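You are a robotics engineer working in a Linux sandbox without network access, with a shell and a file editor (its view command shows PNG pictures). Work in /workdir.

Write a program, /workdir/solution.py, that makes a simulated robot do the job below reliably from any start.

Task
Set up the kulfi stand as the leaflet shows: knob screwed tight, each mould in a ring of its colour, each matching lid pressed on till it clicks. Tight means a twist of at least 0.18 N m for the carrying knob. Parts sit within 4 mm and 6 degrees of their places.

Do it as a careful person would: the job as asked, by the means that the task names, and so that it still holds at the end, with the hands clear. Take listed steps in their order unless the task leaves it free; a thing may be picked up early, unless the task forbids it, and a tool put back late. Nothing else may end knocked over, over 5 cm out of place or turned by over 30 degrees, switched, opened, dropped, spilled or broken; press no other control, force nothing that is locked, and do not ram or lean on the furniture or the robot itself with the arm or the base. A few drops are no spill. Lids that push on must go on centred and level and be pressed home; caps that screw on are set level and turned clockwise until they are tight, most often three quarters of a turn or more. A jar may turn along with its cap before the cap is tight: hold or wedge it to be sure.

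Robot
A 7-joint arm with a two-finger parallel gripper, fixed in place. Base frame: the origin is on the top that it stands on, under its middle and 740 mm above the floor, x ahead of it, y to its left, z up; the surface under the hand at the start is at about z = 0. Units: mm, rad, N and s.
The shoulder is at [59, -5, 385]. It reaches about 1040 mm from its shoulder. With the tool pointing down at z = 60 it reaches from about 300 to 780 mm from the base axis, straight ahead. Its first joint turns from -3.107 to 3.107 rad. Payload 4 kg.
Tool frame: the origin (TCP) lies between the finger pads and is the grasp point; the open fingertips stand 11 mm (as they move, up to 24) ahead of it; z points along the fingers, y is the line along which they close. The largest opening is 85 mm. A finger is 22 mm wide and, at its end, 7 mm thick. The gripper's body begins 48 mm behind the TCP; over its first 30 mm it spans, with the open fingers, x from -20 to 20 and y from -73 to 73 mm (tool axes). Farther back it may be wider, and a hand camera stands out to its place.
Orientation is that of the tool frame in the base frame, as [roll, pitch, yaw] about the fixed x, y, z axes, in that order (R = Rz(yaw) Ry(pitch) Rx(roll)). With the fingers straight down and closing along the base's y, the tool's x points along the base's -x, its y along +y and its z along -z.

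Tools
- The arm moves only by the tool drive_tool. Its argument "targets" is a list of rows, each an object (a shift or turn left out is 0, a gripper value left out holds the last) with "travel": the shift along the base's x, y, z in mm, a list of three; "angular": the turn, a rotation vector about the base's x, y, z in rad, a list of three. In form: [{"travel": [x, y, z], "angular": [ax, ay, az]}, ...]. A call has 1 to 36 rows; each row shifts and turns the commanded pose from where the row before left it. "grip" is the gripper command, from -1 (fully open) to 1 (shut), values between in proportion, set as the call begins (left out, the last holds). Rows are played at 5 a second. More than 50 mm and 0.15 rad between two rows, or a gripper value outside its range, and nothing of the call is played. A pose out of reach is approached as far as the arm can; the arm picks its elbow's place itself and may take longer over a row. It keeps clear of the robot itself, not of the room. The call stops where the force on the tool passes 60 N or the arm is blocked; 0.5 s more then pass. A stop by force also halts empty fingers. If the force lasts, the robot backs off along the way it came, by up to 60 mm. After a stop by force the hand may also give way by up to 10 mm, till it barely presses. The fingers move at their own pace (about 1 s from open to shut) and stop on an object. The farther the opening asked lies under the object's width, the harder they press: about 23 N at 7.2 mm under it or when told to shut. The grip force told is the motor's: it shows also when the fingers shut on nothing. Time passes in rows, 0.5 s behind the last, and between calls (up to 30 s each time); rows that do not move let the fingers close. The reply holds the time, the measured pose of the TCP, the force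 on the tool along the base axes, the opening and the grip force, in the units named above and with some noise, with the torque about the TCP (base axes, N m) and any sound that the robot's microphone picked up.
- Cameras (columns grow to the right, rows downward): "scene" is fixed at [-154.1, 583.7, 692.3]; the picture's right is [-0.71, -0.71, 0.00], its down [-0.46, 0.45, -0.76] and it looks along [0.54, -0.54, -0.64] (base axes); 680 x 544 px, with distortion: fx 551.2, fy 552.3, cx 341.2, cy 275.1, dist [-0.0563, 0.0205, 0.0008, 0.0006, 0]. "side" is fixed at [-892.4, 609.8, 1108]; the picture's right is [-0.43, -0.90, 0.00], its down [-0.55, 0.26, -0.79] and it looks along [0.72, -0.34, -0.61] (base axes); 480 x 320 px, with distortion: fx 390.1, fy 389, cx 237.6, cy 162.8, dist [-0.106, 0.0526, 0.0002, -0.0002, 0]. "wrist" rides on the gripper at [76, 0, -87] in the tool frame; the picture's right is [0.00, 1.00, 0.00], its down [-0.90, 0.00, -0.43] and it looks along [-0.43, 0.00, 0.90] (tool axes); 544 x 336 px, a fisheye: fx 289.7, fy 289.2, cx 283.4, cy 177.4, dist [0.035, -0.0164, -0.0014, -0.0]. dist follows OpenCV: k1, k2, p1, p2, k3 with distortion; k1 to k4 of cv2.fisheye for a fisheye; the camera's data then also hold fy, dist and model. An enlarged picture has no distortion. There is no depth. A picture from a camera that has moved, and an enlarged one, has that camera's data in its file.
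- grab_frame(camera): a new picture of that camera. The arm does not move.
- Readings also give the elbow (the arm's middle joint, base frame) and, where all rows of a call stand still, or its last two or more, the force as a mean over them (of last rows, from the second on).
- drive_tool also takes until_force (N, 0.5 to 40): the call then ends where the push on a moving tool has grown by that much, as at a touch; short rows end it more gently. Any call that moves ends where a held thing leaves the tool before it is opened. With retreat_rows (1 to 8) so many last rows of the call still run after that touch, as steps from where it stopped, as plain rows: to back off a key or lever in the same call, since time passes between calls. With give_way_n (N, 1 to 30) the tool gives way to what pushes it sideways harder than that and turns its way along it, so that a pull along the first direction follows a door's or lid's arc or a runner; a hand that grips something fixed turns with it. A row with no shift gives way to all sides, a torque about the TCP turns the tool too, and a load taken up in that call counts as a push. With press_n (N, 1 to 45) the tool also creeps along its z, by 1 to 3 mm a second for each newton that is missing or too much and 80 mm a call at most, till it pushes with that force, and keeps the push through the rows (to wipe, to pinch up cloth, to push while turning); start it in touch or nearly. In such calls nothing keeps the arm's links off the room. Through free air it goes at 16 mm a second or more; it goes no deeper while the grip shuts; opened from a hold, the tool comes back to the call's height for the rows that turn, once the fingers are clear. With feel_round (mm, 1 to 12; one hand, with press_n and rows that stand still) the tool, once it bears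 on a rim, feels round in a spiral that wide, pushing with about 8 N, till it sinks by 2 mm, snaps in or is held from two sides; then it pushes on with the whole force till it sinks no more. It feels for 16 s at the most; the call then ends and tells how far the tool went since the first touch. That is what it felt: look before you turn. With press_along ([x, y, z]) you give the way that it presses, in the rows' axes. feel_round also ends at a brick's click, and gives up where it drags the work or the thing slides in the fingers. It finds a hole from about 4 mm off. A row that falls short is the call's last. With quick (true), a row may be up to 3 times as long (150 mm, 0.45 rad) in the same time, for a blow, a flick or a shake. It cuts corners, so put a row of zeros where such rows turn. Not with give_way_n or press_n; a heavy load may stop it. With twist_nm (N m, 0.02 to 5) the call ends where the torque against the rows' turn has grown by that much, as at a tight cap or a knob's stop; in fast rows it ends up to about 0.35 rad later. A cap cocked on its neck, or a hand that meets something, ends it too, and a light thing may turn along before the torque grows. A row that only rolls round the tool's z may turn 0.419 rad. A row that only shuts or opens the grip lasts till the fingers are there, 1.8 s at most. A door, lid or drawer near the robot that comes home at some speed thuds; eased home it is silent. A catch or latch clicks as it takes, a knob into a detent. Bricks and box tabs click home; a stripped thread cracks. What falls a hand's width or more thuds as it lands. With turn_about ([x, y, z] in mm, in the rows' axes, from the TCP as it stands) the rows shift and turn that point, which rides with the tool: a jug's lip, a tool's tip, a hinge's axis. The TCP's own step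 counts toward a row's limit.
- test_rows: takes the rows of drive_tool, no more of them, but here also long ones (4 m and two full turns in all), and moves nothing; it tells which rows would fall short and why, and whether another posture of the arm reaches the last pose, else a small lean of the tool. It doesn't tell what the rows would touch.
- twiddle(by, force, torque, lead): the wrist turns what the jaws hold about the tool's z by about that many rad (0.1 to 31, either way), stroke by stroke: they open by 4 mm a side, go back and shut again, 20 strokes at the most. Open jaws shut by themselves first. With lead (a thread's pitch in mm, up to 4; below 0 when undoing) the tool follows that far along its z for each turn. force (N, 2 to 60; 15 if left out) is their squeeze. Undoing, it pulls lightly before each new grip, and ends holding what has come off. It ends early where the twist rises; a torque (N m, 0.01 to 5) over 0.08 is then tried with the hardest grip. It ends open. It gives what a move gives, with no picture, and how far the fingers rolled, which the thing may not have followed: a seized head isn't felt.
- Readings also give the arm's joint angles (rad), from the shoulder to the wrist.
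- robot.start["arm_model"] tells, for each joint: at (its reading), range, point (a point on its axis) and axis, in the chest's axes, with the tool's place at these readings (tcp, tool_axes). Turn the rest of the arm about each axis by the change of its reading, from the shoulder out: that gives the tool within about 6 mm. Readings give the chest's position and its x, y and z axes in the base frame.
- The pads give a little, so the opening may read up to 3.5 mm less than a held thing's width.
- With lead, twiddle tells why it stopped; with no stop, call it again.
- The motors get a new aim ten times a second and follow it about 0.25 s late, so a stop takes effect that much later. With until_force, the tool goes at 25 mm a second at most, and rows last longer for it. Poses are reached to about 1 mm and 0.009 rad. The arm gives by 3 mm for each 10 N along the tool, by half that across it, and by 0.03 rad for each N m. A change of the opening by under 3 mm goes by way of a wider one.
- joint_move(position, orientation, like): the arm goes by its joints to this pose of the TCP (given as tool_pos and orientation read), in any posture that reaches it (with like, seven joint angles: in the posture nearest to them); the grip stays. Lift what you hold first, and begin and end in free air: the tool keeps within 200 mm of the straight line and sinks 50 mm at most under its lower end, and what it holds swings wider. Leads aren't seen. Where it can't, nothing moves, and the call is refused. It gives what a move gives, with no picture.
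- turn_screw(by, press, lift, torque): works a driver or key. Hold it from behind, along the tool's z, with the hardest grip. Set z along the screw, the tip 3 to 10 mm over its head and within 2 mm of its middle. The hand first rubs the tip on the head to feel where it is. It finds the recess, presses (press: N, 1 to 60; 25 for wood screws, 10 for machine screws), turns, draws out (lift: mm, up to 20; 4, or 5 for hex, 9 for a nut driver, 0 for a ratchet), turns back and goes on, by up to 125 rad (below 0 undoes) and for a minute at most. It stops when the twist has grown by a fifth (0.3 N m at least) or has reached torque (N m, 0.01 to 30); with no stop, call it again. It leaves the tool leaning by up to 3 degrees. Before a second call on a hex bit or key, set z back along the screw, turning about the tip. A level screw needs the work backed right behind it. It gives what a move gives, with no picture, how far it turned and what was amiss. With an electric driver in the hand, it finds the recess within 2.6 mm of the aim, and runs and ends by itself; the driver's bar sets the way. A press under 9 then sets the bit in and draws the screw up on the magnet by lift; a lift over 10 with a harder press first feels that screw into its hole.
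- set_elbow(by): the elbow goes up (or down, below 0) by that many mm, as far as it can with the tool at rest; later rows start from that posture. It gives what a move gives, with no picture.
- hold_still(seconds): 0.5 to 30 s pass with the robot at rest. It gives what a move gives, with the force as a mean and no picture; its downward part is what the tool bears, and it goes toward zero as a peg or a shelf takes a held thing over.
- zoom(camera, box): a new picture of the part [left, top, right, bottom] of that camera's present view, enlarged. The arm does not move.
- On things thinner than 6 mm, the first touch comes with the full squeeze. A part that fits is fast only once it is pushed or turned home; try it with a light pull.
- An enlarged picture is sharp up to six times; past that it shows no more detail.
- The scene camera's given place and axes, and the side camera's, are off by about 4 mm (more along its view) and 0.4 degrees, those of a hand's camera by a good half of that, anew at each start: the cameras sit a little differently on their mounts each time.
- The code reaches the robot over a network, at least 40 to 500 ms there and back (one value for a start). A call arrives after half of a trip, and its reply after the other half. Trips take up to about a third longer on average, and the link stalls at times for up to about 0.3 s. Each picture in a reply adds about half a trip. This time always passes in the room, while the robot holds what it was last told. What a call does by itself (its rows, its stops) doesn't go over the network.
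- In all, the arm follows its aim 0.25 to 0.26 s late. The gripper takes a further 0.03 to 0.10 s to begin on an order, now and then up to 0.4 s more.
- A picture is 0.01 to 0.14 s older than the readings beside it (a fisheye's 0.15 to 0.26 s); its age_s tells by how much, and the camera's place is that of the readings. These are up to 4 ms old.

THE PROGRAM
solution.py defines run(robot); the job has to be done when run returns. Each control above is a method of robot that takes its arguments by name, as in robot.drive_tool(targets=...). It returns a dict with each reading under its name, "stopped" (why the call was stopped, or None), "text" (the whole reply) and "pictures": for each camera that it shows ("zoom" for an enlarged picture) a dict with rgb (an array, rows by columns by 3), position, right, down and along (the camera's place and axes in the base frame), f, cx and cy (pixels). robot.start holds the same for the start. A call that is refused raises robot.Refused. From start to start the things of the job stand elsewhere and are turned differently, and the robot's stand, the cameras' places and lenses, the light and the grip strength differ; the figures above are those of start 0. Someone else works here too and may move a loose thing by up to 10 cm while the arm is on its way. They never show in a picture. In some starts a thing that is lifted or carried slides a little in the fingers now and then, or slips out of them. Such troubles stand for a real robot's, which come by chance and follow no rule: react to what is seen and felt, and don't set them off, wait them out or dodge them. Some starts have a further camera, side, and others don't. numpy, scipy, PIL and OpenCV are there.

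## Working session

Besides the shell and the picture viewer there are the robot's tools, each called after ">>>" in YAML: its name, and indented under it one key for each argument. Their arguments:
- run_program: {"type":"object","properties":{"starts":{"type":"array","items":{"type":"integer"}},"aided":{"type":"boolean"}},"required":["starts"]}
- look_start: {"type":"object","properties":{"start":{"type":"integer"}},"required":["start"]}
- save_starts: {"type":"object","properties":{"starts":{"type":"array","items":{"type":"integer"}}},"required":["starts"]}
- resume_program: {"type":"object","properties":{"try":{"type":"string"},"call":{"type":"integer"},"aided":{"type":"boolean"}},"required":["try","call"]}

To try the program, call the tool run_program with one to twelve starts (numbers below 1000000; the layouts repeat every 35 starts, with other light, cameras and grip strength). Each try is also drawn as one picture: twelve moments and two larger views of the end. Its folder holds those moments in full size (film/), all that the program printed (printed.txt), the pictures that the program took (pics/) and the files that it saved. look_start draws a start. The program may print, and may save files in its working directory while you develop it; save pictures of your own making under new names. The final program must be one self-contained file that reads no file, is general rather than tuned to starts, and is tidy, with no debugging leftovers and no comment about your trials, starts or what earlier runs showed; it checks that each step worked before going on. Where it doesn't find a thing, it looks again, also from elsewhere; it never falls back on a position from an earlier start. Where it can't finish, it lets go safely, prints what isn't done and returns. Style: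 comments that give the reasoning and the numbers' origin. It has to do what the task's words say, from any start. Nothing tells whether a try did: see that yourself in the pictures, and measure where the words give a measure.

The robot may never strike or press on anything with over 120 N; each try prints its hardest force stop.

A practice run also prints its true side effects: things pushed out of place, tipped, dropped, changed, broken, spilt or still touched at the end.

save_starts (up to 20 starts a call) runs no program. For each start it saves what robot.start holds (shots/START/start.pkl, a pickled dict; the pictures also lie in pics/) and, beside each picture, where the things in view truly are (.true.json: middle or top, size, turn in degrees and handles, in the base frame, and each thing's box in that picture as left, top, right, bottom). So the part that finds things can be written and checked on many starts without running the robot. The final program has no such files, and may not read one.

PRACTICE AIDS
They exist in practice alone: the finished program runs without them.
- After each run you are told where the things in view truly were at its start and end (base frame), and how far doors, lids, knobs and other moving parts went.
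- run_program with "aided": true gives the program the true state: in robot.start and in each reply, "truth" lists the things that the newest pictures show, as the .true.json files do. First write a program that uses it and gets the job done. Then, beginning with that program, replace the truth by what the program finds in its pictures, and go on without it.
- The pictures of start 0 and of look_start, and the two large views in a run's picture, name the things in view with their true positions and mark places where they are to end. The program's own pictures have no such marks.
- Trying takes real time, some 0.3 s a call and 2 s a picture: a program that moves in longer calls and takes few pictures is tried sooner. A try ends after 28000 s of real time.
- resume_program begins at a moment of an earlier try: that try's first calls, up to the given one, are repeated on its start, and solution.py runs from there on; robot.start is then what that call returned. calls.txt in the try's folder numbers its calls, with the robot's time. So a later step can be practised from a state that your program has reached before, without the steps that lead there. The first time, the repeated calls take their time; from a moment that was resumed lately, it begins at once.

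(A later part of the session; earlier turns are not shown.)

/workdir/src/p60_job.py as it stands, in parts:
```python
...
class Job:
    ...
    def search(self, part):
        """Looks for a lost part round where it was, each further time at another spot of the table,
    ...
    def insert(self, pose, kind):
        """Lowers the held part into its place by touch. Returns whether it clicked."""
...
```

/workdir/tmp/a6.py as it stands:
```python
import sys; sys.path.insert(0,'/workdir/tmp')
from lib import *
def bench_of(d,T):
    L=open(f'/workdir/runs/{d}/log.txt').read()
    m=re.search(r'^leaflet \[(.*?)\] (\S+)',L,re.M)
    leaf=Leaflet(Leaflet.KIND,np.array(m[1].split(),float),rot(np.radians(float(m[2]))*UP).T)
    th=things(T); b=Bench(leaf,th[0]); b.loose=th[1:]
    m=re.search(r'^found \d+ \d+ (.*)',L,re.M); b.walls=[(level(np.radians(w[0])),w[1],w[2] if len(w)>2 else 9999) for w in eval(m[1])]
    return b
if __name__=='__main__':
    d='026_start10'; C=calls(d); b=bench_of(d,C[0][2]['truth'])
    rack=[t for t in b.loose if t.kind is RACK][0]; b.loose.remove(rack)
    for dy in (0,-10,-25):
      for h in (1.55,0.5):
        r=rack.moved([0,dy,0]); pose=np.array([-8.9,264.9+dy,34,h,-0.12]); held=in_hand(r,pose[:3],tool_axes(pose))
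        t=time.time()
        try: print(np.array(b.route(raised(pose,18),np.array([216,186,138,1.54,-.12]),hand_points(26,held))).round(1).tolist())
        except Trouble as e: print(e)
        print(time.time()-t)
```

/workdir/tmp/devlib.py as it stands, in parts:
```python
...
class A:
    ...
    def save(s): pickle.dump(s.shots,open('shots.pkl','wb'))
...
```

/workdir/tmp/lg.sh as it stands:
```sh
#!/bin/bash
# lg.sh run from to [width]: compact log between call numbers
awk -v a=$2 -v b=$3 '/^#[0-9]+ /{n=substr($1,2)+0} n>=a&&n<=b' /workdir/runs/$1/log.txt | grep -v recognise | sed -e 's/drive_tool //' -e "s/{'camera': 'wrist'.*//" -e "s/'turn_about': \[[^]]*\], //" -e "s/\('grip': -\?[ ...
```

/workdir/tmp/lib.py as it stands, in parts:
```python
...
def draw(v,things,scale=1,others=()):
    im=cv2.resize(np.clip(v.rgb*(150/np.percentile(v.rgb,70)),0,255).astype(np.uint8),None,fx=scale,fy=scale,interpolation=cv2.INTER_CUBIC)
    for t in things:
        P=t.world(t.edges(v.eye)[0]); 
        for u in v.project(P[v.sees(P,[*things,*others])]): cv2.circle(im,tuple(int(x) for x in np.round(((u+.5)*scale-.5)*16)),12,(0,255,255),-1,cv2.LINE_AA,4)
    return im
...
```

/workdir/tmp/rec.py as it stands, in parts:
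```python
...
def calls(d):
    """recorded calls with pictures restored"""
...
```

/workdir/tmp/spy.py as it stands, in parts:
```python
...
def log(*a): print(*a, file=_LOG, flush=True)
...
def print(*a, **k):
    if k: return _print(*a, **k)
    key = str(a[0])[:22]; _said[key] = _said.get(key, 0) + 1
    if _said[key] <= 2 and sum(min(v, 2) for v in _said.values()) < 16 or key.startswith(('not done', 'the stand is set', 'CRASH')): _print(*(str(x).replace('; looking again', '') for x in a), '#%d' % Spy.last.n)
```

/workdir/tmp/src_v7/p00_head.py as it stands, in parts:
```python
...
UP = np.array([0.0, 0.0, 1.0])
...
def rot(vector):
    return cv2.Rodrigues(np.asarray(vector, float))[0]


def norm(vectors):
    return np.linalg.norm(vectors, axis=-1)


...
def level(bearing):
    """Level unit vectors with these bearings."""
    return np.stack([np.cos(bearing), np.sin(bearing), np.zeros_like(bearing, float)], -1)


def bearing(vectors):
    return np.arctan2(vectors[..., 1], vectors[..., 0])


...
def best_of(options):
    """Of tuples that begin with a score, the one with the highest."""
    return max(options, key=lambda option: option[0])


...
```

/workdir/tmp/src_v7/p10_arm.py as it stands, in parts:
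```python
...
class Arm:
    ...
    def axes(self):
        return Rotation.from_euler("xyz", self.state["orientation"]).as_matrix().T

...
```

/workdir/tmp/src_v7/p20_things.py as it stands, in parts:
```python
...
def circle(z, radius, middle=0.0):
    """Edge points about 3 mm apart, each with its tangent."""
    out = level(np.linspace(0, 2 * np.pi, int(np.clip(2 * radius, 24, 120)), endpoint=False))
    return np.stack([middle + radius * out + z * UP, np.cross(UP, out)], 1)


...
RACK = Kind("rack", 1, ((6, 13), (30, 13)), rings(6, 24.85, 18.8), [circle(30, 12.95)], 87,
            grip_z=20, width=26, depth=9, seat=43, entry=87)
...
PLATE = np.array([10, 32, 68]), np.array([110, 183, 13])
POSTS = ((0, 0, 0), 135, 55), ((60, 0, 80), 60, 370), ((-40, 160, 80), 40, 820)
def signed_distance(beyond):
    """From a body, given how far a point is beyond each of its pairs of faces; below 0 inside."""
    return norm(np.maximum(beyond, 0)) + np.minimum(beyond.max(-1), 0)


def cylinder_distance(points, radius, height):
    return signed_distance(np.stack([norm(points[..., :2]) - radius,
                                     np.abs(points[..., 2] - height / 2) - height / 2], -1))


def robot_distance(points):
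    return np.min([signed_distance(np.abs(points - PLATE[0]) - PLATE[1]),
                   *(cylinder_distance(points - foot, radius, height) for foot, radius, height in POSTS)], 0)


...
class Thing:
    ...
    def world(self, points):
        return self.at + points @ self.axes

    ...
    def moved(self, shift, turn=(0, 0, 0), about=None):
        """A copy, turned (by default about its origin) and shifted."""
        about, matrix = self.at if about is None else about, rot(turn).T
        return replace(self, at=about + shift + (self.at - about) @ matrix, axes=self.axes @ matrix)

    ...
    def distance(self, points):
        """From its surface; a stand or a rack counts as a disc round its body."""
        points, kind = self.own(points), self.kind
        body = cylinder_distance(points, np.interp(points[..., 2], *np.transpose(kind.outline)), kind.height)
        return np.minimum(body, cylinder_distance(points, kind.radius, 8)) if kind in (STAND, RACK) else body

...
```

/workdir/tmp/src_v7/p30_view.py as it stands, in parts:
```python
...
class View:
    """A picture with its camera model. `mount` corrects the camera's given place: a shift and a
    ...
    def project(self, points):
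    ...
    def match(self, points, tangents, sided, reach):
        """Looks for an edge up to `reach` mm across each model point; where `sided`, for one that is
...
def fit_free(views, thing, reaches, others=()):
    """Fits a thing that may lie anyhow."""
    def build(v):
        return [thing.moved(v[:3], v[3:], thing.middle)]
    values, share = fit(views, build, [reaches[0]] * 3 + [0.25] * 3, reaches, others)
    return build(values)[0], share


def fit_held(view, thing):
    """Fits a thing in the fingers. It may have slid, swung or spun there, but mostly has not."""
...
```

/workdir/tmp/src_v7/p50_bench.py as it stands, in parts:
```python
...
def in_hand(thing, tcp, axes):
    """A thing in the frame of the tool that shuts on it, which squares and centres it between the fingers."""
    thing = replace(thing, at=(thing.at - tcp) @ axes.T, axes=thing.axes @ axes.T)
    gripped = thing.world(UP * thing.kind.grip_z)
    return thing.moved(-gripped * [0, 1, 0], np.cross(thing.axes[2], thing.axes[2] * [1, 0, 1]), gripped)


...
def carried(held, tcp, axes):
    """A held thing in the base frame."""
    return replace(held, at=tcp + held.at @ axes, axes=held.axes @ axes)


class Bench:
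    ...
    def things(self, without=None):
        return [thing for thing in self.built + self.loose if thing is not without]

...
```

View /workdir/tmp/v.png

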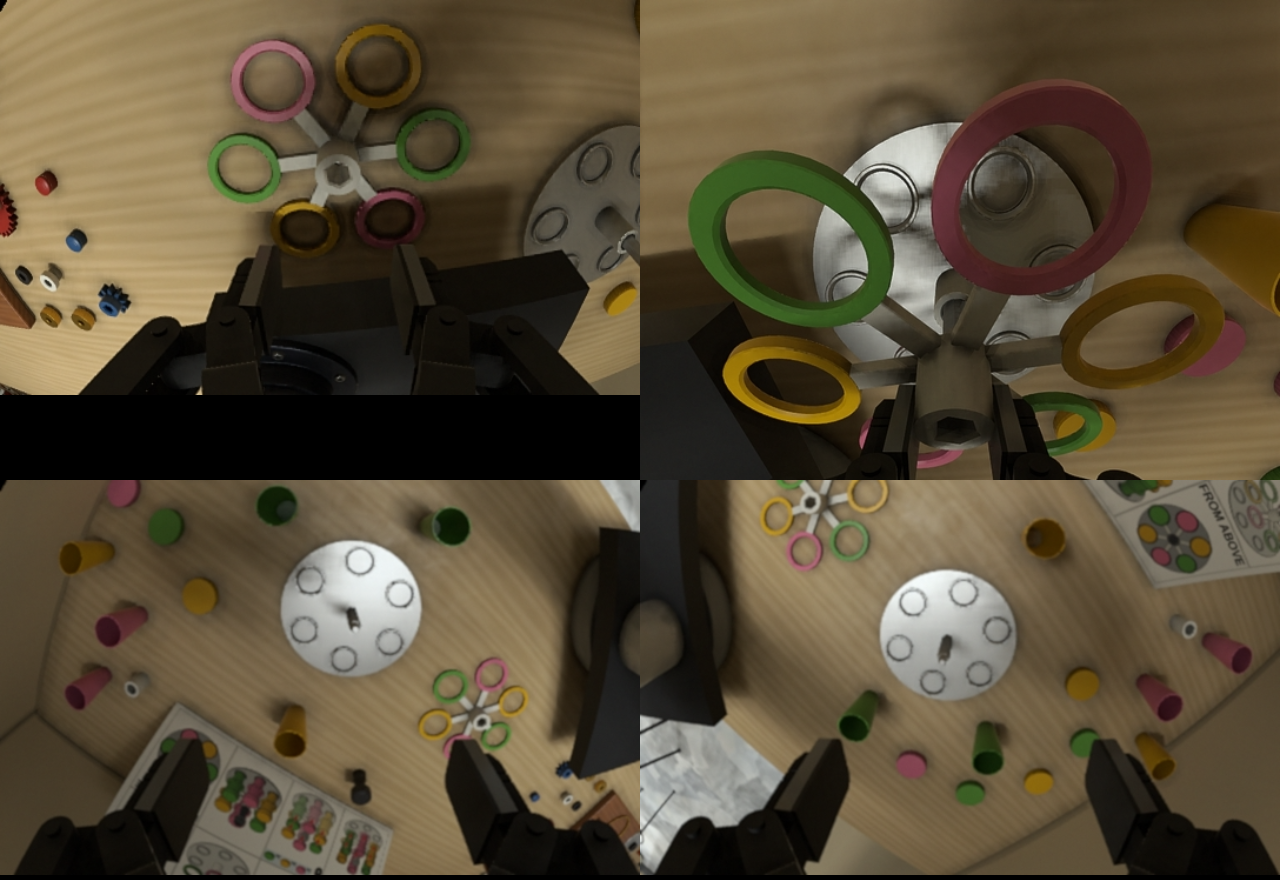

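```bash
cd /workdir/tmp; ls ../runs/034_start45/film; python3 - <<'EOF'
import sys; sys.path.insert(0,'/workdir/tmp')
from a6 import *
d='034_start45'; C=calls(d)
b=bench_of(d,C[0][2]['truth']); rack=[t for t in b.loose if t.kind is RACK][0]; b.loose.remove(rack)
def ta(st): return np.array(st['tool_pos']),Rotation.from_euler('xyz',st['orientation']).as_matrix().T
tcp,ax=ta(C[51][2]); held=in_hand(rack,tcp,ax); P=held.world(np.concatenate([e[:,0] for e in RACK.face]))
for n in (52,53,54):
    tcp,ax=ta(C[n-1][2])
    for t in C[n][1]['targets']:
        tcp=tcp+t['travel']; ax=ax@rot(t['angular']).T; W=tcp+P@ax
        print(n,tcp.round(),'plate %.0f'%signed_distance(np.abs(W-PLATE[0])-PLATE[1]).min(),['%.0f'%cylinder_distance(W-f,r,h).min() for f,r,h in POSTS],'things %.0f'%min(x.distance(W).min() for x in b.things()),str(min(b.things(),key=lambda x:x.distance(W).min())))
from PIL import Image
Image.fromarray(cv2.resize(cv2.imread(sorted(glob.glob(f'/workdir/runs/{d}/film/*.png'))[1])[...,::-1],None,fx=1.5,fy=1.5)).save('v.png')
EOF
```

```text
00_0s.png
01_20s.png
02_54s.png
03_75s.png
04_96s.png
05_157s.png
06_209s.png
07_278s.png
08_331s.png
09_412s.png
10_548s.png
11_615s.png
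52 [-10. 266.  52.] plate 31 ['50', '139', '56'] things 34 knob
52 [-10. 266.  52.] plate 31 ['50', '139', '56'] things 34 knob
52 [-10. 266.  52.] plate 31 ['50', '139', '56'] things 34 knob
53 [-24. 280.  52.] plate 31 ['63', '155', '56'] things 22 knob
53 [-52. 308.  52.] plate 33 ['92', '188', '63'] things 17 knob
53 [-66. 323.  52.] plate 40 ['108', '205', '70'] things 26 knob
53 [-66. 323.  52.] plate 40 ['108', '205', '70'] things 26 knob
53 [-66. 323.  52.] plate 40 ['108', '205', '70'] things 26 knob
54 [-66. 323.  76.] plate 27 ['108', '200', '53'] things 19 knob
54 [-66. 323.  99.] plate 26 ['109', '198', '42'] things 25 knob
54 [-45. 323. 103.] plate 26 ['108', '191', '44'] things 17 knob
54 [ -3. 324. 113.] plate 27 ['112', '184', '42'] things 27 knob
54 [ 38. 324. 123.] plate 30 ['114', '182', '52'] things 37 knob
54 [ 59. 325. 128.] plate 33 ['118', '184', '62'] things 42 knob
54 [ 75. 311. 130.] plate 24 ['108', '169', '60'] things 44 knob
54 [106. 283. 134.] plate 24 ['93', '142', '67'] things 60 knob
54 [138. 256. 138.] plate 28 ['85', '119', '83'] things 32 stand
54 [169. 228. 142.] plate 33 ['83', '103', '96'] things 26 stand
54 [201. 200. 146.] plate 37 ['88', '95', '117'] things 34 stand
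54 [216. 186. 148.] plate 40 ['92', '95', '131'] things 45 stand
54 [216. 186. 139.] plate 30 ['85', '95', '131'] things 39 stand
54 [216. 186. 139.] plate 30 ['85', '95', '131'] things 39 stand
54 [216. 186. 139.] plate 30 ['85', '95', '131'] things 39 stand
```

View /workdir/tmp/v.png

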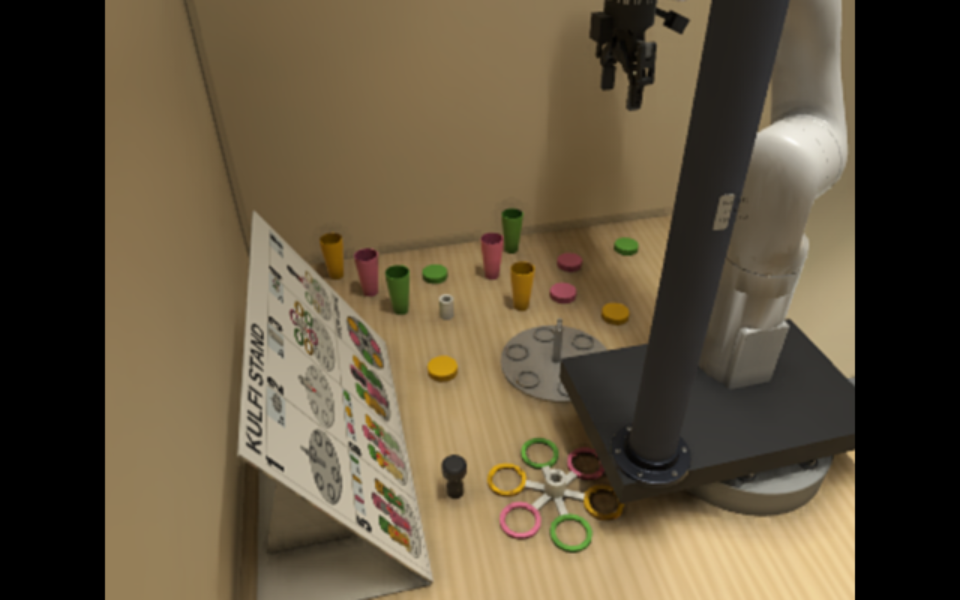

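```bash
cd /workdir/tmp; cat > c3.py <<'EOF'
import sys; sys.path.insert(0,'/workdir/tmp')
from a6 import *
from PIL import Image
def mount_of(d):
    m=re.search(r'calibrate \[(.*?)\] \[(.*?)\] (0\.[789]|1)',open(f'/workdir/runs/{d}/log.txt').read()); return np.r_[np.array(m[1].split(),float)[3:],np.array(m[2].split(),float)/1000]
def ta(st): return np.array(st['tool_pos']),Rotation.from_euler('xyz',st['orientation']).as_matrix().T
def vat(C,n,mount):
    st=next(C[k][2] for k in range(n,-1,-1) if 'tool_pos' in C[k][2]); p=pic(C[n][2]); v=View(p,mount,(*ta(st),st['opening'])); v.rgb=p['rgb']; return v
if __name__=='__main__':
  d='034_start45'; C=calls(d); M=mount_of(d); rack=[t for t in things(C[0][2]['truth']) if t.kind is RACK][0]
  held=in_hand(rack,*ta(C[51][2])); ims=[]
  for n in (55,58):
    v=vat(C,n,M); t=[t for t in C[n][2]['truth'] if t['name']=='ring rack'][0]; th=carried(held,*v.hand[:2]); ax=v.hand[1]
    R=[]
    for tw in np.arange(0,2*np.pi,.3):
        g=Thing(RACK,np.zeros(3),rot(np.radians(t['yaw'])*UP).T).moved(0,np.radians(t['tilt'])*level(tw)); g=g.moved(t['centre']-g.middle)
        R.append(fit_free([v],g,(2,1.5,1,.7))[::-1])
    s,g=best_of(R); print(n,'%.2f'%s,'middle',g.middle-t['centre'],'pivot moved',(g.world(UP*20)-th.world(UP*20))@ax.T,'rot',Rotation.from_matrix(g.axes.T@th.axes).as_rotvec()@ax.T,'axis',g.axes[2]@ax.T,held.axes[2])
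    t0=time.time(); f,s=fit_held(v,th); print('   fit_held %.2f'%s,'pivot moved',(f.world(UP*20)-th.world(UP*20))@ax.T,'rot',Rotation.from_matrix(f.axes.T@th.axes).as_rotvec()@ax.T,'%.0fs'%(time.time()-t0))
    if n==55: ims=[draw(v,[g]),draw(v,[f])]
  Image.fromarray(np.hstack(ims)).save('v.png')
EOF
python3 c3.py
```

```text
55 0.82 middle [-0.71  0.7  -0.42] pivot moved [10.83 -0.69 -1.6 ] rot [0.25 0.25 0.94] axis [-0.39  0.   -0.92] [-0.12 -0.   -0.99]
   fit_held 0.53 pivot moved [-1.6  -0.27  0.23] rot [-0.03  0.39  0.14] 13s
58 0.81 middle [-0.04  0.14 -0.35] pivot moved [ 9.76 -0.41 -1.03] rot [0.25 0.25 0.94] axis [-0.39  0.   -0.92] [-0.12 -0.   -0.99]
   fit_held 0.45 pivot moved [ 0.41  0.82 -0.02] rot [-0.02  0.36  0.08] 13s
```

View /workdir/tmp/v.png

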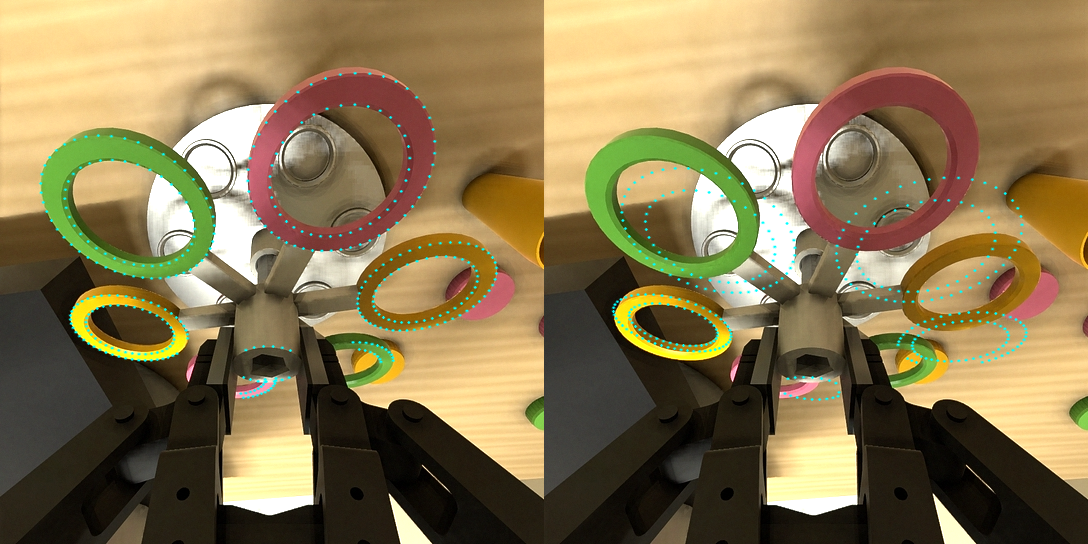

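```bash
cd /workdir/tmp; cat > c4.py <<'EOF'
from c3 import *
d='034_start45'; C=calls(d); M=mount_of(d)
def plate(v,sc=1):
    im=cv2.resize(np.clip(v.rgb*(170/np.percentile(v.rgb,70)),0,255).astype(np.uint8),None,fx=sc,fy=sc,interpolation=cv2.INTER_CUBIC)
    cs=[PLATE[0]+PLATE[1]*np.array(s) for s in product((-1,1),repeat=3)]
    P=np.concatenate([np.linspace(a,b,40) for a in cs for b in cs if (a!=b).sum()==1]+[circle(0,r,np.array(f))[:,0] for f,r,h in POSTS[2:]])
    P=P[(P-v.eye)@v.axes[2]>10]
    for u in v.project(P): cv2.circle(im,tuple(int(x) for x in np.round(((u+.5)*sc-.5)*16)),14,(0,255,255),-1,cv2.LINE_AA,4)
    return im
Z=[i for i,c in enumerate(C[:30]) if c[0]=='grab_frame']; print(Z)
best=sorted(Z,key=lambda n:norm(vat(C,n,M).eye-[0,260,300]))[:2]
Image.fromarray(np.vstack([np.hstack([plate(vat(C,n,M),1.25) for n in (47,best[0])]),np.hstack([plate(vat(C,n,M),1.25) for n in (best[1],Z[-1])])])).save('v.png')
for n in (52,53,54): print(n,C[n][2]['joint angles'],C[n][2]['time'],C[n][2]['text'][:0])
EOF
python3 c4.py
```

```text
[3, 5, 7, 9, 11, 13, 15, 17, 19, 21, 24, 27]
52 [1.658, 0.826, -0.152, 2.313, 0.506, 0.14, -0.833] 99.9 
53 [1.693, 0.864, -0.274, 2.086, 0.45, 0.353, -0.878] 103.4 
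54 [0.698, 0.538, -0.326, 2.405, 0.6, 0.396, -0.134] 108.1 
```

View /workdir/tmp/v.png

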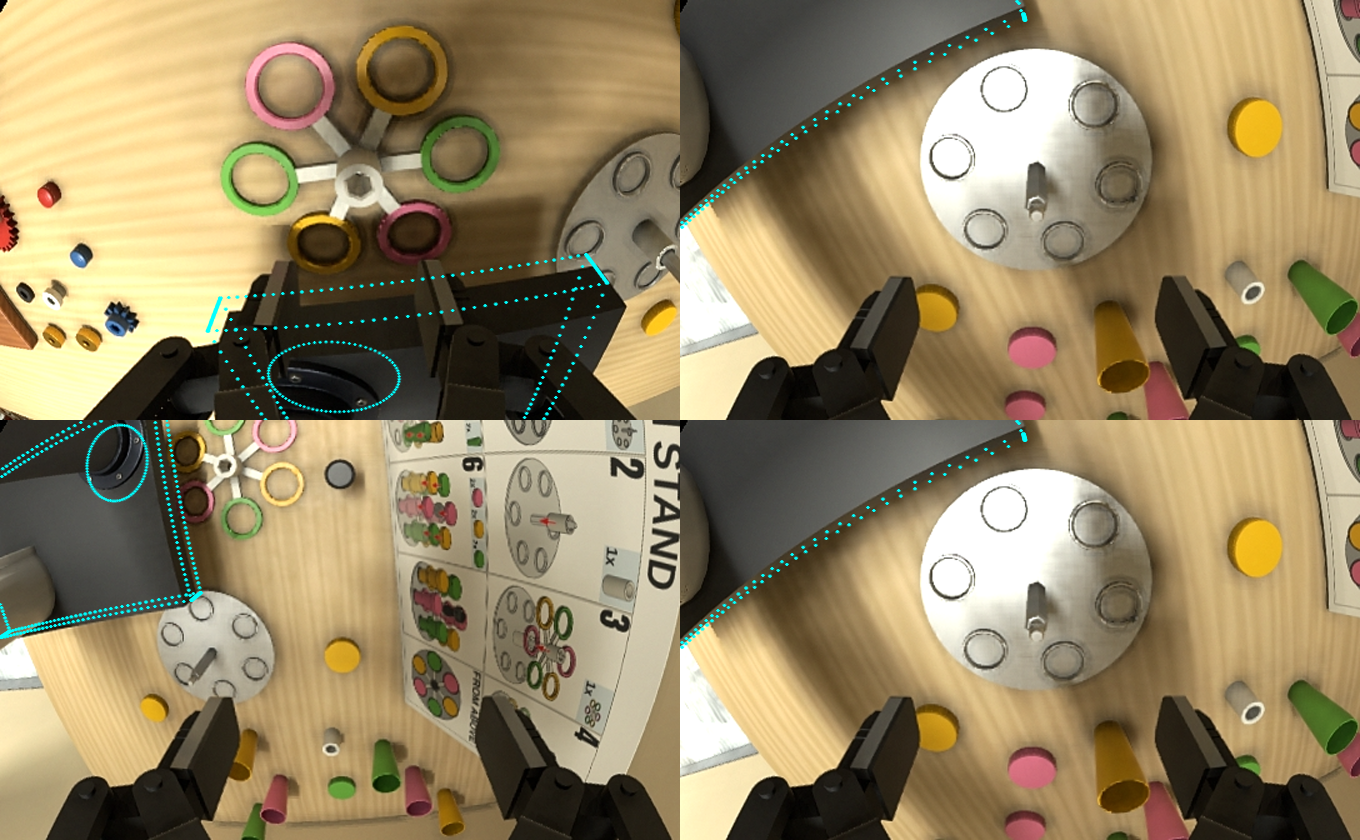

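```bash
cd /workdir; python3 - <<'EOF'
import re,glob,numpy as np
tot=0
for f in sorted(glob.glob('runs/0[23]*_start*/log.txt')):
    d=f.split('/')[1]
    if d<'026': continue
    n=0; last=None
    for l in open(f):
        if m:=re.match(r'#(\d+)',l): n=int(m[1])
        if m:=re.match(r'   held (.*?) moved \[(.*?)\] axis \[(.*?)\] (\S+) err (.*)',l):
            tot+=1; mv=np.array(m[2].split(),float); ax=np.array(m[3].split(),float)
            big=np.linalg.norm(mv)>5 or np.linalg.norm(ax)>.1 or float(m[4])<.6
            if big and not (d=='034_start45' and n>56): print(d,n,m[1],mv.round(0),ax.round(2),m[4],m[5][:30])
print(tot)
EOF
```

```text
026_start10 58 rack [ 3.  1. -1.] [-0.16 -0.    0.03] 0.33 [3.6, 1.0, 6.5, 8.3]
026_start10 61 rack [-3. -0.  0.] [ 0.15  0.   -0.01] 0.32 [2.1, -1.5, 6.3, 8.8]
026_start10 65 rack [-7. -0. -0.] [0.33 0.   0.02] 0.35 [1.0, -0.2, 7.6, 7.7]
026_start10 68 rack [-8. -0. -1.] [ 0.39 -0.01  0.03] 0.29 [0.3, 1.0, 7.0, 7.1]
026_start10 71 rack [-9.  0. -0.] [ 0.36 -0.    0.02] 0.33 [-0.7, -0.9, 7.2, 7.4]
026_start10 75 rack [-0.  0.  0.] [-0.03 -0.01  0.  ] 0.33 [2.7, 1.0, 6.4, 9.5]
026_start10 78 rack [-8. -0. -0.] [ 0.36 -0.01  0.02] 0.30 [-0.1, 0.6, 7.6, 7.6]
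026_start10 81 rack [-8.  1. -0.] [0.34 0.01 0.02] 0.31 [-1.0, -1.9, 6.7, 7.0]
026_start10 85 rack [-8. -0. -0.] [0.35 0.   0.02] 0.35 [0.1, -0.6, 6.7, 8.2]
026_start10 88 rack [-8. -1. -1.] [ 0.39 -0.    0.03] 0.31 [-0.1, 1.2, 7.5, 8.0]
026_start10 91 rack [-9.  1. -0.] [ 0.38 -0.    0.03] 0.33 [-0.7, -0.9, 6.8, 7.6]
027_start11 261 green mould [-0. -0. -5.] [ 0.01 -0.    0.01] 0.65 [0.3, 0.6, 2.2]
029_start15 332 yellow lid [ 2.  2. -1.] [-0.34  0.01  0.17] 0.69 [-0.1, -2.1, 0.4]
029_start15 334 yellow lid [-2. -1.  1.] [ 0.36 -0.01 -0.17] 0.54 [0.2, -0.1, -0.6]
029_start15 347 yellow lid [-1. -1.  0.] [-0.02  0.01  0.01] 0.56 [0.2, 0.9, 0.2]
029_start4 311 yellow lid [-4.  0.  1.] [0.45 0.   0.11] 0.84 [-0.1, -0.2, -1.7]
030_start2 238 yellow mould [-8.  0. -0.] [0.1  0.   0.04] 0.81 [-3.0, -3.7, -3.1]
030_start28 83 rack [-1. -0. -0.] [0.16 0.02 0.01] 0.41 [1.2, -2.4, -0.0, -4.0]
030_start28 86 rack [-1. -0. -0.] [0.15 0.   0.01] 0.38 [3.1, -0.7, -0.3, -2.4]
030_start28 89 rack [-5. -0. -0.] [ 0.16 -0.04  0.01] 0.37 [-1.3, -0.3, -0.3, 5.7]
030_start28 103 rack [-1. -1.  3.] [0.08 0.01 0.  ] 0.39 [-0.8, 1.2, -3.2, 2.6]
030_start28 106 rack [ 0.  1. -0.] [0.1  0.01 0.  ] 0.41 [-2.5, -0.9, -0.1, 3.0]
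030_start28 109 rack [ 0.  1. -0.] [0.09 0.01 0.  ] 0.38 [-2.4, 0.0, 0.3, 3.6]
030_start28 392 yellow lid [ 3.  1. -0.] [-0.33 -0.    0.05] 0.59 [0.3, -2.9, -45.7]
030_start28 394 yellow lid [-2. -3.  0.] [ 0.17 -0.01 -0.04] 0.54 [-10.1, 9.0, -43.5]
030_start31 51 rack [2. 0. 8.] [-0.01  0.01  0.  ] 0.78 [0.2, -0.0, -1.3, -0.1]
030_start31 214 pink mould [-8.  0. -0.] [ 0.09 -0.    0.04] 0.85 [-0.9, -3.9, -2.3]
031_start0 306 yellow lid [-1. -1. -7.] [ 0.03  0.   -0.  ] 1.00 [-0.3, 0.8, 0.8]
031_start14 302 yellow lid [-3.  0. -0.] [ 0.11 -0.    0.01] 0.93 [1.7, -1.1, -3.8]
033_start3 233 green mould [-8. -0. -9.] [0.12 0.02 0.12] 1.00 [-2.0, 1.5, 1.5]
033_start3 376 yellow mould [ 9. -0.  3.] [-0.13  0.01 -0.04] 0.87 [-2.1, -0.5, 0.7]
033_start3 701 pink lid [-5.  2.  2.] [-0.17 -0.05  0.08] 0.75 [-6.4, 2.8, -1.0]
033_start3 704 pink lid [-4.  1.  1.] [-0.17 -0.04  0.08] 0.77 [0.1, 6.0, -0.0]
034_start41 328 pink lid [ 1. -0. -7.] [-0.03 -0.    0.  ] 1.00 [0.5, -1.1, 0.7]
034_start45 55 rack [ 7.  0. -2.] [-0.33  0.08  0.1 ] 0.49 [0.0, -7.9, -0.6, 6.0]
034_start50 58 rack [10.  0. 14.] [-0.34 -0.    0.06] 0.76 [-0.3, 0.7, 0.2, -0.1]
034_start50 168 green mould [ 2.  0. -5.] [-0.02  0.    0.  ] 0.91 [0.5, 0.7, -0.0]
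034_start50 250 pink mould [ 9. -1. -0.] [-0.08  0.01  0.  ] 0.64 [2.9, 6.0, 2.9]
034_start50 284 pink mould [-7. -3.  0.] [ 0.08  0.03 -0.  ] 0.66 [5.9, -3.7, 1.6]
034_start50 320 pink mould [-17.   2.  -2.] [ 0.2  -0.02  0.02] 0.77 [1.2, 0.3, 0.6]
034_start69 249 pink mould [ 0. -1. -6.] [-0.01  0.    0.  ] 0.95 [0.0, 0.3, 1.1]
773
```

```bash
cd /workdir/tmp; cat > c5.py <<'EOF'
from c3 import *
for f in sorted(glob.glob('/workdir/runs/0[23]*_start*/log.txt')):
    d=f.split('/')[3]
    if d<'027': continue
    L=open(f).read(); m=re.search(r'^pick rack \[(.*?)\]',L,re.M)
    if not m: continue
    at=np.array(m[1].split(),float); h=re.search(r'^   held rack moved \[(.*?)\] axis \[(.*?)\] (\S+)',L,re.M)
    if not h: continue
    dist=robot_distance(np.r_[at[:2],68])-87
    if dist>40 and norm(np.array(h[1].split(),float))<2: continue
    seg=L[m.start():h.start()]; ns=[int(x) for x in re.findall(r'^#(\d+) drive_tool',seg,re.M)]; g=[int(x) for x in re.findall(r"^#(\d+) drive_tool {'grip': 1.0",seg,re.M)]
    C=calls(d); rack=Thing(RACK,at,[t for t in things(C[0][2]['truth']) if t.kind is RACK][0].axes); held=in_hand(rack,*ta(C[g[-1]][2])); P=held.world(np.concatenate([e[:,0] for e in RACK.face])); gaps=[]; dq=[]
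    for n in [n for n in ns if n>g[-1]+1]:
        tcp,ax=ta(C[n-1][2]); dq.append('%.1f/%d'%(C[n][2]['joint angles'][0]-C[n-1][2]['joint angles'][0],len(C[n][1]['targets'])))
        for t in C[n][1]['targets']:
            tcp=tcp+t['travel']; ax=ax@rot(t['angular']).T; gaps.append(robot_distance(tcp+P@ax).min())
    print(d,at[:2].round(),'gap %.0f'%dist,'path gap %.0f'%min(gaps),dq,'| moved',np.array(h[1].split(),float).round(),np.array(h[2].split(),float),h[3])
EOF
python3 c5.py
```

```text
027_start10 [ -6. 264.] gap -38 path gap 27 ['-0.0/5', '-1.1/18'] | moved [-1. -0.  2.] [ 0.01 -0.   -0.  ] 0.73
027_start15 [120. 287.] gap -15 path gap 23 ['-0.0/4', '-0.5/11'] | moved [-1. -0.  2.] [0.   0.01 0.  ] 0.69
027_start9 [255. 105.] gap 48 path gap 55 ['-0.7/12'] | moved [-1. -0.  2.] [-0.   -0.01  0.  ] 0.74
029_start15 [120. 287.] gap -15 path gap 25 ['0.1/4', '-0.6/12'] | moved [-1. -0.  1.] [-0.    0.01  0.  ] 0.70
030_start2 [226. 109.] gap 19 path gap 21 ['-0.8/12'] | moved [-0.  0.  1.] [ 0.    0.01 -0.  ] 0.67
030_start29 [211. 115.] gap 4 path gap 33 ['-0.0/3', '-0.6/10'] | moved [-0.  1.  2.] [ 0.01 -0.   -0.  ] 0.61
030_start31 [236.  68.] gap 24 path gap 23 ['-0.5/12'] | moved [2. 0. 8.] [-0.01  0.01  0.  ] 0.78
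031_start0 [164. 212.] gap -43 path gap 29 ['-0.2/5', '-0.8/11'] | moved [-0. -1.  0.] [ 0.01 -0.01 -0.  ] 0.73
031_start5 [208. 178.] gap 1 path gap 27 ['-0.1/3', '-0.8/12'] | moved [-1. -1.  0.] [-0. -0.  0.] 0.78
033_start31 [236.  68.] gap 24 path gap 23 ['-0.5/12'] | moved [0. 0. 0.] [ 0. -0. -0.] 0.79
034_start43 [233. 119.] gap 26 path gap 31 ['-1.0/13'] | moved [-1. -0.  0.] [ 0.   -0.01 -0.  ] 0.75
034_start45 [ -9. 263.] gap -39 path gap 24 ['0.0/5', '-1.0/15'] | moved [ 7.  0. -2.] [-0.33  0.08  0.1 ] 0.49
034_start50 [121. 287.] gap -15 path gap 24 ['-0.1/4', '-0.8/12'] | moved [10.  0. 14.] [-0.34 -0.    0.06] 0.76
034_start67 [229. 230.] gap 23 path gap 27 ['-2.2/16'] | moved [ 0. -0.  0.] [-0.  0. -0.] 0.74
```

```bash
cd /workdir/tmp; cat > c6.py <<'EOF'
from c3 import *
for d in sys.argv[1:]:
    L=open(f'/workdir/runs/{d}/log.txt').read(); m=re.search(r'^pick rack \[(.*?)\]',L,re.M); h=re.search(r'^   held rack moved',L,re.M)
    seg=L[m.start():h.start()]; ns=[int(x) for x in re.findall(r'^#(\d+) drive_tool',seg,re.M)]; g=[int(x) for x in re.findall(r"^#(\d+) drive_tool {'grip': 1.0",seg,re.M)]; C=calls(d); print(d,'chest',C[0][2]['chest position'])
    for n in [n for n in ns if n>g[-1]]:
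        tcp,ax=ta(C[n-1][2]); out=[]
        for t in C[n][1]['targets']:
            tcp=tcp+t['travel']; ax=ax@rot(t['angular']).T
            if norm(np.array(t['travel']))>0: out.append('%d,%d,%d/%.1f'%(*tcp,bearing(ax[0])))
        r=C[n][2]; print('  ',n,*out,'| end',r['tool_pos'],'F',r['force'],'T',r['wrist_torque'],'w',r['opening'])
EOF
python3 c6.py 027_start10 034_start45 029_start15 034_start50 030_start28 031_start0; sh lg.sh 034_start50 44 70 200
```

```text
027_start10 chest [0.0, -0.0, 384.8]
   53 -9,264,52/1.6 | end [-9.0, 264.9, 52.1] F [0.5, 0.0, 0.2] T [0.02, -0.01, -0.01] w 25.7
   54 -23,279,52/1.6 -51,307,52/1.6 -65,321,52/1.6 | end [-65.8, 321.1, 53.9] F [-0.3, -0.4, -0.6] T [0.0, 0.02, 0.01] w 25.7
   55 -65,321,69/1.6 -65,321,101/1.6 -65,321,132/1.6 -65,321,148/1.6 -47,317,148/1.6 -10,309,148/1.5 26,302,148/1.5 63,294,148/1.5 99,287,148/1.5 118,283,148/1.5 130,271,148/1.5 155,246,148/1.5 179,222,148/1.5 204,197,148/1.5 216,185,148/1.5 216,185,138/1.5 | end [217.4, 185.9, 136.2] F [-0.6, 0.0, -0.6] T [-0.02, 0.0, 0.0] w 25.7
034_start45 chest [-0.2, 0.1, 384.8]
   52 -9,265,52/1.4 | end [-9.5, 266.0, 52.1] F [-1.0, -0.9, -0.5] T [-0.01, 0.02, -0.01] w 25.9
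   53 -23,280,52/1.4 -51,308,52/1.4 -66,322,52/1.4 | end [-65.8, 322.7, 52.6] F [0.6, 0.1, -1.0] T [0.02, -0.01, 0.03] w 25.9
   54 -65,322,75/1.4 -65,322,98/1.4 -44,323,103/1.4 -3,323,113/1.4 38,324,122/1.4 59,324,127/1.4 75,310,129/1.4 106,283,133/1.4 137,255,137/1.4 169,227,142/1.4 200,200,146/1.4 216,186,148/1.4 216,186,138/1.4 | end [214.7, 185.0, 138.6] F [0.3, -0.5, 0.1] T [-0.01, 0.01, 0.01] w 25.9
029_start15 chest [0.1, 0.0, 384.6]
   56 120,287,53/1.9 | end [120.2, 287.6, 53.0] F [-0.7, -0.4, 0.0] T [0.01, 0.03, -0.01] w 26.0
   57 110,304,53/1.9 100,322,53/1.9 | end [100.4, 322.7, 52.5] F [0.0, -0.7, -0.3] T [0.01, 0.0, 0.01] w 26.0
   58 100,322,74/1.9 100,322,117/1.9 100,322,139/1.9 122,320,139/1.9 165,317,139/1.9 209,314,139/1.8 253,310,139/1.8 297,307,139/1.8 340,303,139/1.8 362,302,139/1.8 | end [362.9, 301.2, 139.8] F [0.4, -1.4, 0.0] T [-0.01, 0.0, 0.02] w 26.0
034_start50 chest [0.0, 0.1, 384.9]
   55 119,288,52/1.8 | end [119.4, 287.9, 53.5] F [0.3, -0.8, 0.2] T [-0.02, 0.02, -0.02] w 25.7
   56 129,305,53/1.8 139,322,53/1.8 | end [140.1, 322.9, 52.3] F [0.0, 0.5, -0.6] T [-0.01, 0.01, -0.01] w 25.7
   57 140,322,64/1.8 140,322,88/1.8 140,322,101/1.8 162,320,105/1.7 206,316,115/1.7 251,312,124/1.7 296,308,134/1.7 340,304,143/1.7 363,302,148/1.6 363,302,138/1.6 | end [362.1, 300.9, 141.9] F [0.2, -0.1, 0.0] T [0.0, -0.01, -0.02] w 25.7
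030_start28 chest [-0.1, 0.1, 384.8]
   81 248,230,53/-1.1 | end [248.4, 230.3, 54.0] F [-0.5, 0.5, 0.0] T [-0.04, 0.0, 0.0] w 26.0
   82 248,230,75/-1.1 248,230,118/-1.1 248,230,139/-1.1 259,210,139/-1.1 281,171,139/-1.2 304,131,139/-1.2 326,91,139/-1.3 348,52,139/-1.3 370,12,139/-1.4 393,-26,139/-1.5 404,-46,139/-1.5 | end [403.8, -46.5, 139.5] F [0.0, 0.7, -0.4] T [-0.02, 0.01, 0.02] w 26.0
031_start0 chest [0.2, 0.0, 384.7]
   55 168,213,53/0.5 | end [168.9, 213.2, 52.9] F [-0.2, -0.6, -0.3] T [-0.02, -0.02, -0.03] w 25.7
   56 183,213,52/0.5 213,213,52/0.5 228,213,52/0.5 | end [229.1, 212.8, 53.7] F [0.4, -0.4, -0.5] T [-0.02, 0.02, -0.02] w 25.7
   57 229,212,75/0.5 229,212,118/0.5 229,212,139/0.5 242,197,139/0.4 268,166,139/0.4 294,135,139/0.3 320,104,139/0.2 346,73,139/0.1 359,57,139/0.1 | end [358.7, 59.5, 140.2] F [-0.3, -0.4, -1.0] T [0.03, 0.01, 0.0] w 25.7
#44 {n: 1, d: [0.5, -0.0, 0.7]} t 72.5 [362.9, 300.1, 132.5] F [-0.4, 0.6, 0.7] Mz 0.02 w 24.0  
#45 {until_force: 4, n: 4, d: [0.0, 0.0, -89.5]} t 76.8 [362.7, 300.1, 49.1] F [0.9, 1.0, 0.8] Mz -0.02 w 24.0 stopped in row 4: the force on the tool changed by as much as was asked; the commanded po
   inserted 0.2 
#46 {grip: 0.24, n: 1, } t 77.8 [362.7, 300.3, 49.1] F [0.2, 1.3, 0.5] Mz 0.0 w 31.6  
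#47 {n: 6, d: [0.0, 0.0, 112.9]} t 79.5 [363.5, 300.3, 162.8] F [-0.4, 0.3, -0.4] Mz 0.03 w 31.6  
#48 zoom 
   stand [363.07 302.51   0.  ] 2.1 0.96 truth [0.1, 0.5, -0.5, 0.1]
   fitted white spacer [ 0.03 -0.15  0.65] [-0. -0.] 0.96 err [0.1, 1.4, 0.6]
   done white spacer clicked False truth ([0.1, 1.4, 0.6], {centre: [363.0, 301.0, 25.0], yaw: -79.0, tilt: 0, foot_top_z: [7.0, 43.0]})
#49 {grip: -0.03, n: 1, } t 80.8 [363.4, 300.3, 162.6] F [-0.3, 0.4, -0.4] Mz 0.0 w 43.4  
pick rack [120.63 287.35   0.  ] merit 27.4 [120.63 287.35  35.01   1.76   0.     0.  ]
#50 {n: 9, d: [-242.8, -12.9, -37.6]} t 83.3 [120.2, 286.3, 123.4] F [-0.5, 0.5, 0.5] Mz 0.0 w 43.4  
#51 grab_frame 
   seen rack [120.04 288.23   0.  ] shift 1.1 err [0.0, 1.2, 0.0, -0.5]
#52 {until_force: 6, n: 5, d: [-0.2, 1.9, -69.3]} t 87.5 [120.8, 289.0, 53.7] F [0.5, 0.3, 0.6] Mz 0.0 w 43.4  
#53 {until_force: 6, n: 1, d: [-0.8, -0.8, -18.7]} t 88.9 [119.9, 288.5, 34.8] F [0.0, -0.6, 0.2] Mz 0.02 w 43.4  
#54 {grip: 1.0, n: 1, } t 90.2 [119.8, 288.4, 34.8] F [-0.5, 0.8, -0.2] Mz -0.01 w 25.7  
#55 {n: 3, d: [0.0, 0.0, 18.0]} t 91.5 [119.4, 287.9, 53.5] F [0.3, -0.8, 0.2] Mz -0.02 w 25.7  
#56 {n: 4, d: [20.0, 34.6, 0.0]} t 94.8 [140.1, 322.9, 52.3] F [0.0, 0.5, -0.6] Mz -0.01 w 25.7  
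place rack [363.07 302.51  43.  ] merit 21.3 [363.06 302.72  77.8    1.64   0.     0.  ]
#57 {n: 12, d: [223.0, -20.2, 86.5]} t 98.0 [362.1, 300.9, 141.9] F [0.2, -0.1, 0.0] Mz -0.02 w 25.7  
#58 zoom 
   held rack moved [10.02  0.05 14.01] axis [-0.34 -0.    0.06] 0.76 err [-0.3, 0.7, 0.2, -0.1]
   stand [364.53 301.9    0.  ] 2.0 0.66 truth [-0.5, 0.9, -0.5, 0.0]
place rack [364.53 301.9   43.  ] merit 14.9 [364.59 309.24  92.21   1.56  -0.34   0.  ]
#59 {n: 6, d: [2.5, 8.3, 11.3]} t 115.5 [364.4, 310.6, 151.9] F [0.5, -0.5, -0.1] Mz 0.02 w 25.7  
#60 zoom 
   held rack moved [ 0.32 -0.01 -0.14] axis [-0. -0.  0.] 0.76 err [0.3, 0.5, -0.3, -0.0]
   stand [364.8  302.16   0.  ] 2.0 0.76 truth [-0.2, 1.2, -0.5, 0.0]
#61 {until_force: 6, n: 4, d: [0.5, -1.4, -12.7]} t 119.0 [364.5, 309.3, 138.9] F [0.0, 0.6, -0.5] Mz -0.01 w 25.7  
#62 {until_force: 4, n: 3, d: [0.0, 0.0, -52.7]} t 121.8 [364.0, 309.8, 91.6] F [-0.3, -1.1, -0.1] Mz -0.01 w 25.7 stopped in row 3: the force on the tool changed by as much as was asked; the commande
   inserted -0.6 
#63 {grip: 0.19, n: 1, } t 122.8 [363.9, 309.8, 91.5] F [-0.4, 0.4, -0.3] Mz 0.0 w 34.5  
#64 {n: 5, d: [0.0, 0.0, 70.5]} t 124.4 [363.5, 309.1, 162.1] F [-0.3, -0.1, -0.5] Mz 0.0 w 34.5  
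#65 zoom 
   stand [364.31 302.56   0.  ] 1.9 0.62 truth [-0.7, 1.6, -0.5, -0.1]
   fitted rack [-0.1  -0.1  -0.33] [ 0. -0.] 0.76 err [0.2, 0.4, -0.3, -0.1]
   done rack clicked False truth ([0.2, 0.4, -0.3, -0.1], {centre: [364.0, 302.0, 58.0], yaw: 2.0, tilt: 0, foot_top_z: [43.0, 73.0]})
#66 {grip: -0.12, n: 1, } t 125.7 [363.4, 309.0, 161.9] F [-0.7, -0.2, -0.8] Mz 0.02 w 48.5  
pick black knob [399.12 446.61   0.  ] merit 27.2 [399.12 446.61  60.71   1.18   0.     0.  ]
#67 {n: 7, d: [35.7, 137.6, -36.9]} t 127.8 [400.5, 447.0, 125.5] F [-1.1, -0.7, -0.3] Mz 0.01 w 48.5  
#68 grab_frame 
   seen yellow lid [588.89 268.53   0.  ] shift 0.6 err [0.9, -0.5, -0.5]
   seen yellow lid [510.6 318.6   0. ] shift 0.8 err [-0.4, -0.4, -0.5]
   seen black knob [398.33 446.98   0.  ] shift 0.9 err [0.3, 1.0, -0.5]
   seen green mould [487.11 464.45   0.  ] shift 1.3 err [0.1, 0.4, 0.0]
#69 {until_force: 6, n: 4, d: [-2.2, -0.0, -39.1]} t 130.7 [397.9, 447.8, 86.1] F [1.0, -0.7, -0.3] Mz 0.02 w 48.5  
#70 {until_force: 6, n: 2, d: [0.4, -0.8, -25.4]} t 132.3 [398.4, 446.9, 60.5] F [-0.1, -1.0, 0.0] Mz -0.01 w 48.5  
```

```bash
cd /workdir/tmp; python3 - <<'EOF'
from c3 import *
rows={}
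for d,n in (('034_start45',54),('034_start50',57)):
    C=calls(d); rows[round(C[n-1][2]['tool_pos'][0])]=[{k:np.round(v,4).tolist() for k,v in t.items()} for t in C[n][1]['targets']]
open('/workdir/solution.py','w').write(f'''ROWS={rows}
def run(robot):
    rows=min(ROWS.items(),key=lambda kv:abs(kv[0]-robot.start["tool_pos"][0]))[1]
    for row in rows:
        r=robot.drive_tool(targets=[row],until_force=1.5)
        print(r["tool_pos"],r["force"],r["wrist_torque"],(r["stopped"] or "")[:30])
    r=robot.grab_frame(camera="wrist")
    print([(t["centre"],t["tilt"]) for t in r["truth"] if t["name"]=="ring rack"])
''')
EOF
head -3 ../runs/034_start45/calls.txt; sed -n 53,55p ../runs/034_start45/calls.txt | cut -c1-150
```

```text
1 1.4 s drive_tool
2 4.8 s drive_tool
3 5.0 s grab_frame
53 103.4 s drive_tool
54 108.1 s drive_tool
55 108.3 s zoom
```

>>> resume_program:
  try: "034_start45"
  call: 53
  aided: true

```text
start 45: the program ran to its end; ended at 125 s after 16 calls; force stops 0; side effects: kf rack is still touched; picture: runs/035_start45/film.png
truly, at the start (base frame, mm): kulfi stand middle [217.0, 184.0, 44.0], turned -1.0 degrees; spacer tube middle [374.0, 323.0, 18.0], turned -38.0 degrees; ring rack middle [-9.0, 262.0, 15.0], turned 0.0 degrees; kulfi mould middle [541.0, 164.0, 40.0], turned -156.0 degrees; kulfi mould middle [366.0, 196.0, 40.0], turned -155.0 degrees; kulfi mould middle [470.0, 441.0, 40.0], turned 179.0 degrees; kulfi mould middle [406.0, 396.0, 40.0], turned 57.0 degrees; kulfi mould middle [537.0, 496.0, 40.0], turned 101.0 degrees; kulfi mould middle [467.0, 221.0, 40.0], turned -60.0 degrees; carrying knob middle [22.0, 383.0, 29.0], turned 174.0 degrees; mould lid middle [489.0, 322.0, 7.0], turned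 87.0 degrees; mould lid middle [241.0, 356.0, 7.0], turned 98.0 degrees; mould lid middle [378.0, 117.0, 7.0], turned 22.0 degrees; mould lid middle [490.0, -50.0, 7.0], turned 115.0 degrees; mould lid middle [302.0, 51.0, 7.0], turned -174.0 degrees; mould lid middle [465.0, 73.0, 7.0], turned -4.0 degrees
truly, at the end (base frame, mm): kulfi stand middle [217.0, 184.0, 44.0], turned -1.0 degrees; spacer tube middle [217.0, 183.0, 25.0], turned -63.0 degrees; ring rack middle [95.0, 291.0, 113.0], turned -2.0 degrees; kulfi mould middle [541.0, 164.0, 40.0], turned -156.0 degrees; kulfi mould middle [366.0, 196.0, 40.0], turned -155.0 degrees; kulfi mould middle [470.0, 441.0, 40.0], turned 179.0 degrees; kulfi mould middle [406.0, 396.0, 40.0], turned 57.0 degrees; kulfi mould middle [537.0, 496.0, 40.0], turned 101.0 degrees; kulfi mould middle [467.0, 221.0, 40.0], turned -60.0 degrees; carrying knob middle [22.0, 383.0, 29.0], turned 174.0 degrees; mould lid middle [489.0, 322.0, 7.0], turned 87.0 degrees; mould lid middle [241.0, 356.0, 7.0], turned 98.0 degrees; mould lid middle [378.0, 117.0, 7.0], turned 22.0 degrees; mould lid middle [490.0, -50.0, 7.0], turned 115.0 degrees; mould lid middle [302.0, 51.0, 7.0], turned -174.0 degrees; mould lid middle [465.0, 73.0, 7.0], turned -4.0 degrees
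[-65.2, 322.0, 74.8] [-0.9, 0.1, -0.8] [0.01, 0.03, -0.02] 
[-65.6, 323.1, 99.2] [1.1, 0.4, -0.8] [0.0, 0.01, -0.03] 
[-45.3, 323.1, 104.1] [0.6, -0.3, -0.2] [0.02, -0.05, 0.03] 
[-3.8, 323.6, 113.5] [0.4, -0.2, -0.7] [0.03, -0.02, 0.01] 
[39.7, 323.5, 123.0] [-1.1, 0.2, -0.3] [-0.01, 0.01, -0.02] 
[59.7, 323.7, 127.2] [0.8, 0.1, -1.2] [0.05, 0.0, -0.01] 
[75.1, 308.8, 129.5] [-0.3, 0.4, 0.0] [0.01, 0.04, -0.02] 
[93.7, 294.2, 132.5] [-0.1, 0.3, -0.5] [0.02, 0.01, -0.03] stopped in row 1: the force on
[93.8, 293.9, 132.3] [0.0, -0.1, -1.1] [0.03, 0.05, 0.04] stopped in row 1: the force on
[94.0, 293.8, 132.0] [0.2, 0.6, 0.1] [0.05, 0.04, 0.02] stopped in row 1: the force on
[94.6, 293.9, 132.5] [0.1, 0.3, -1.0] [0.03, -0.02, 0.03] stopped in row 1: the force on
[95.4, 293.6, 132.5] [-1.1, 0.6, 0.0] [0.03, -0.01, 0.03] stopped in row 1: the force on
[95.2, 293.6, 132.1] [0.5, 0.5, -0.5] [0.01, 0.0, 0.02] stopped in row 1: the force on
[95.1, 293.5, 132.1] [1.4, 1.5, -1.2] [0.03, 0.01, 0.06] stopped in row 1: the force on
[95.1, 293.6, 132.1] [0.8, 0.8, -0.7] [0.04, -0.03, 0.04] 
[([95.0, 291.0, 113.0], 1)]
```

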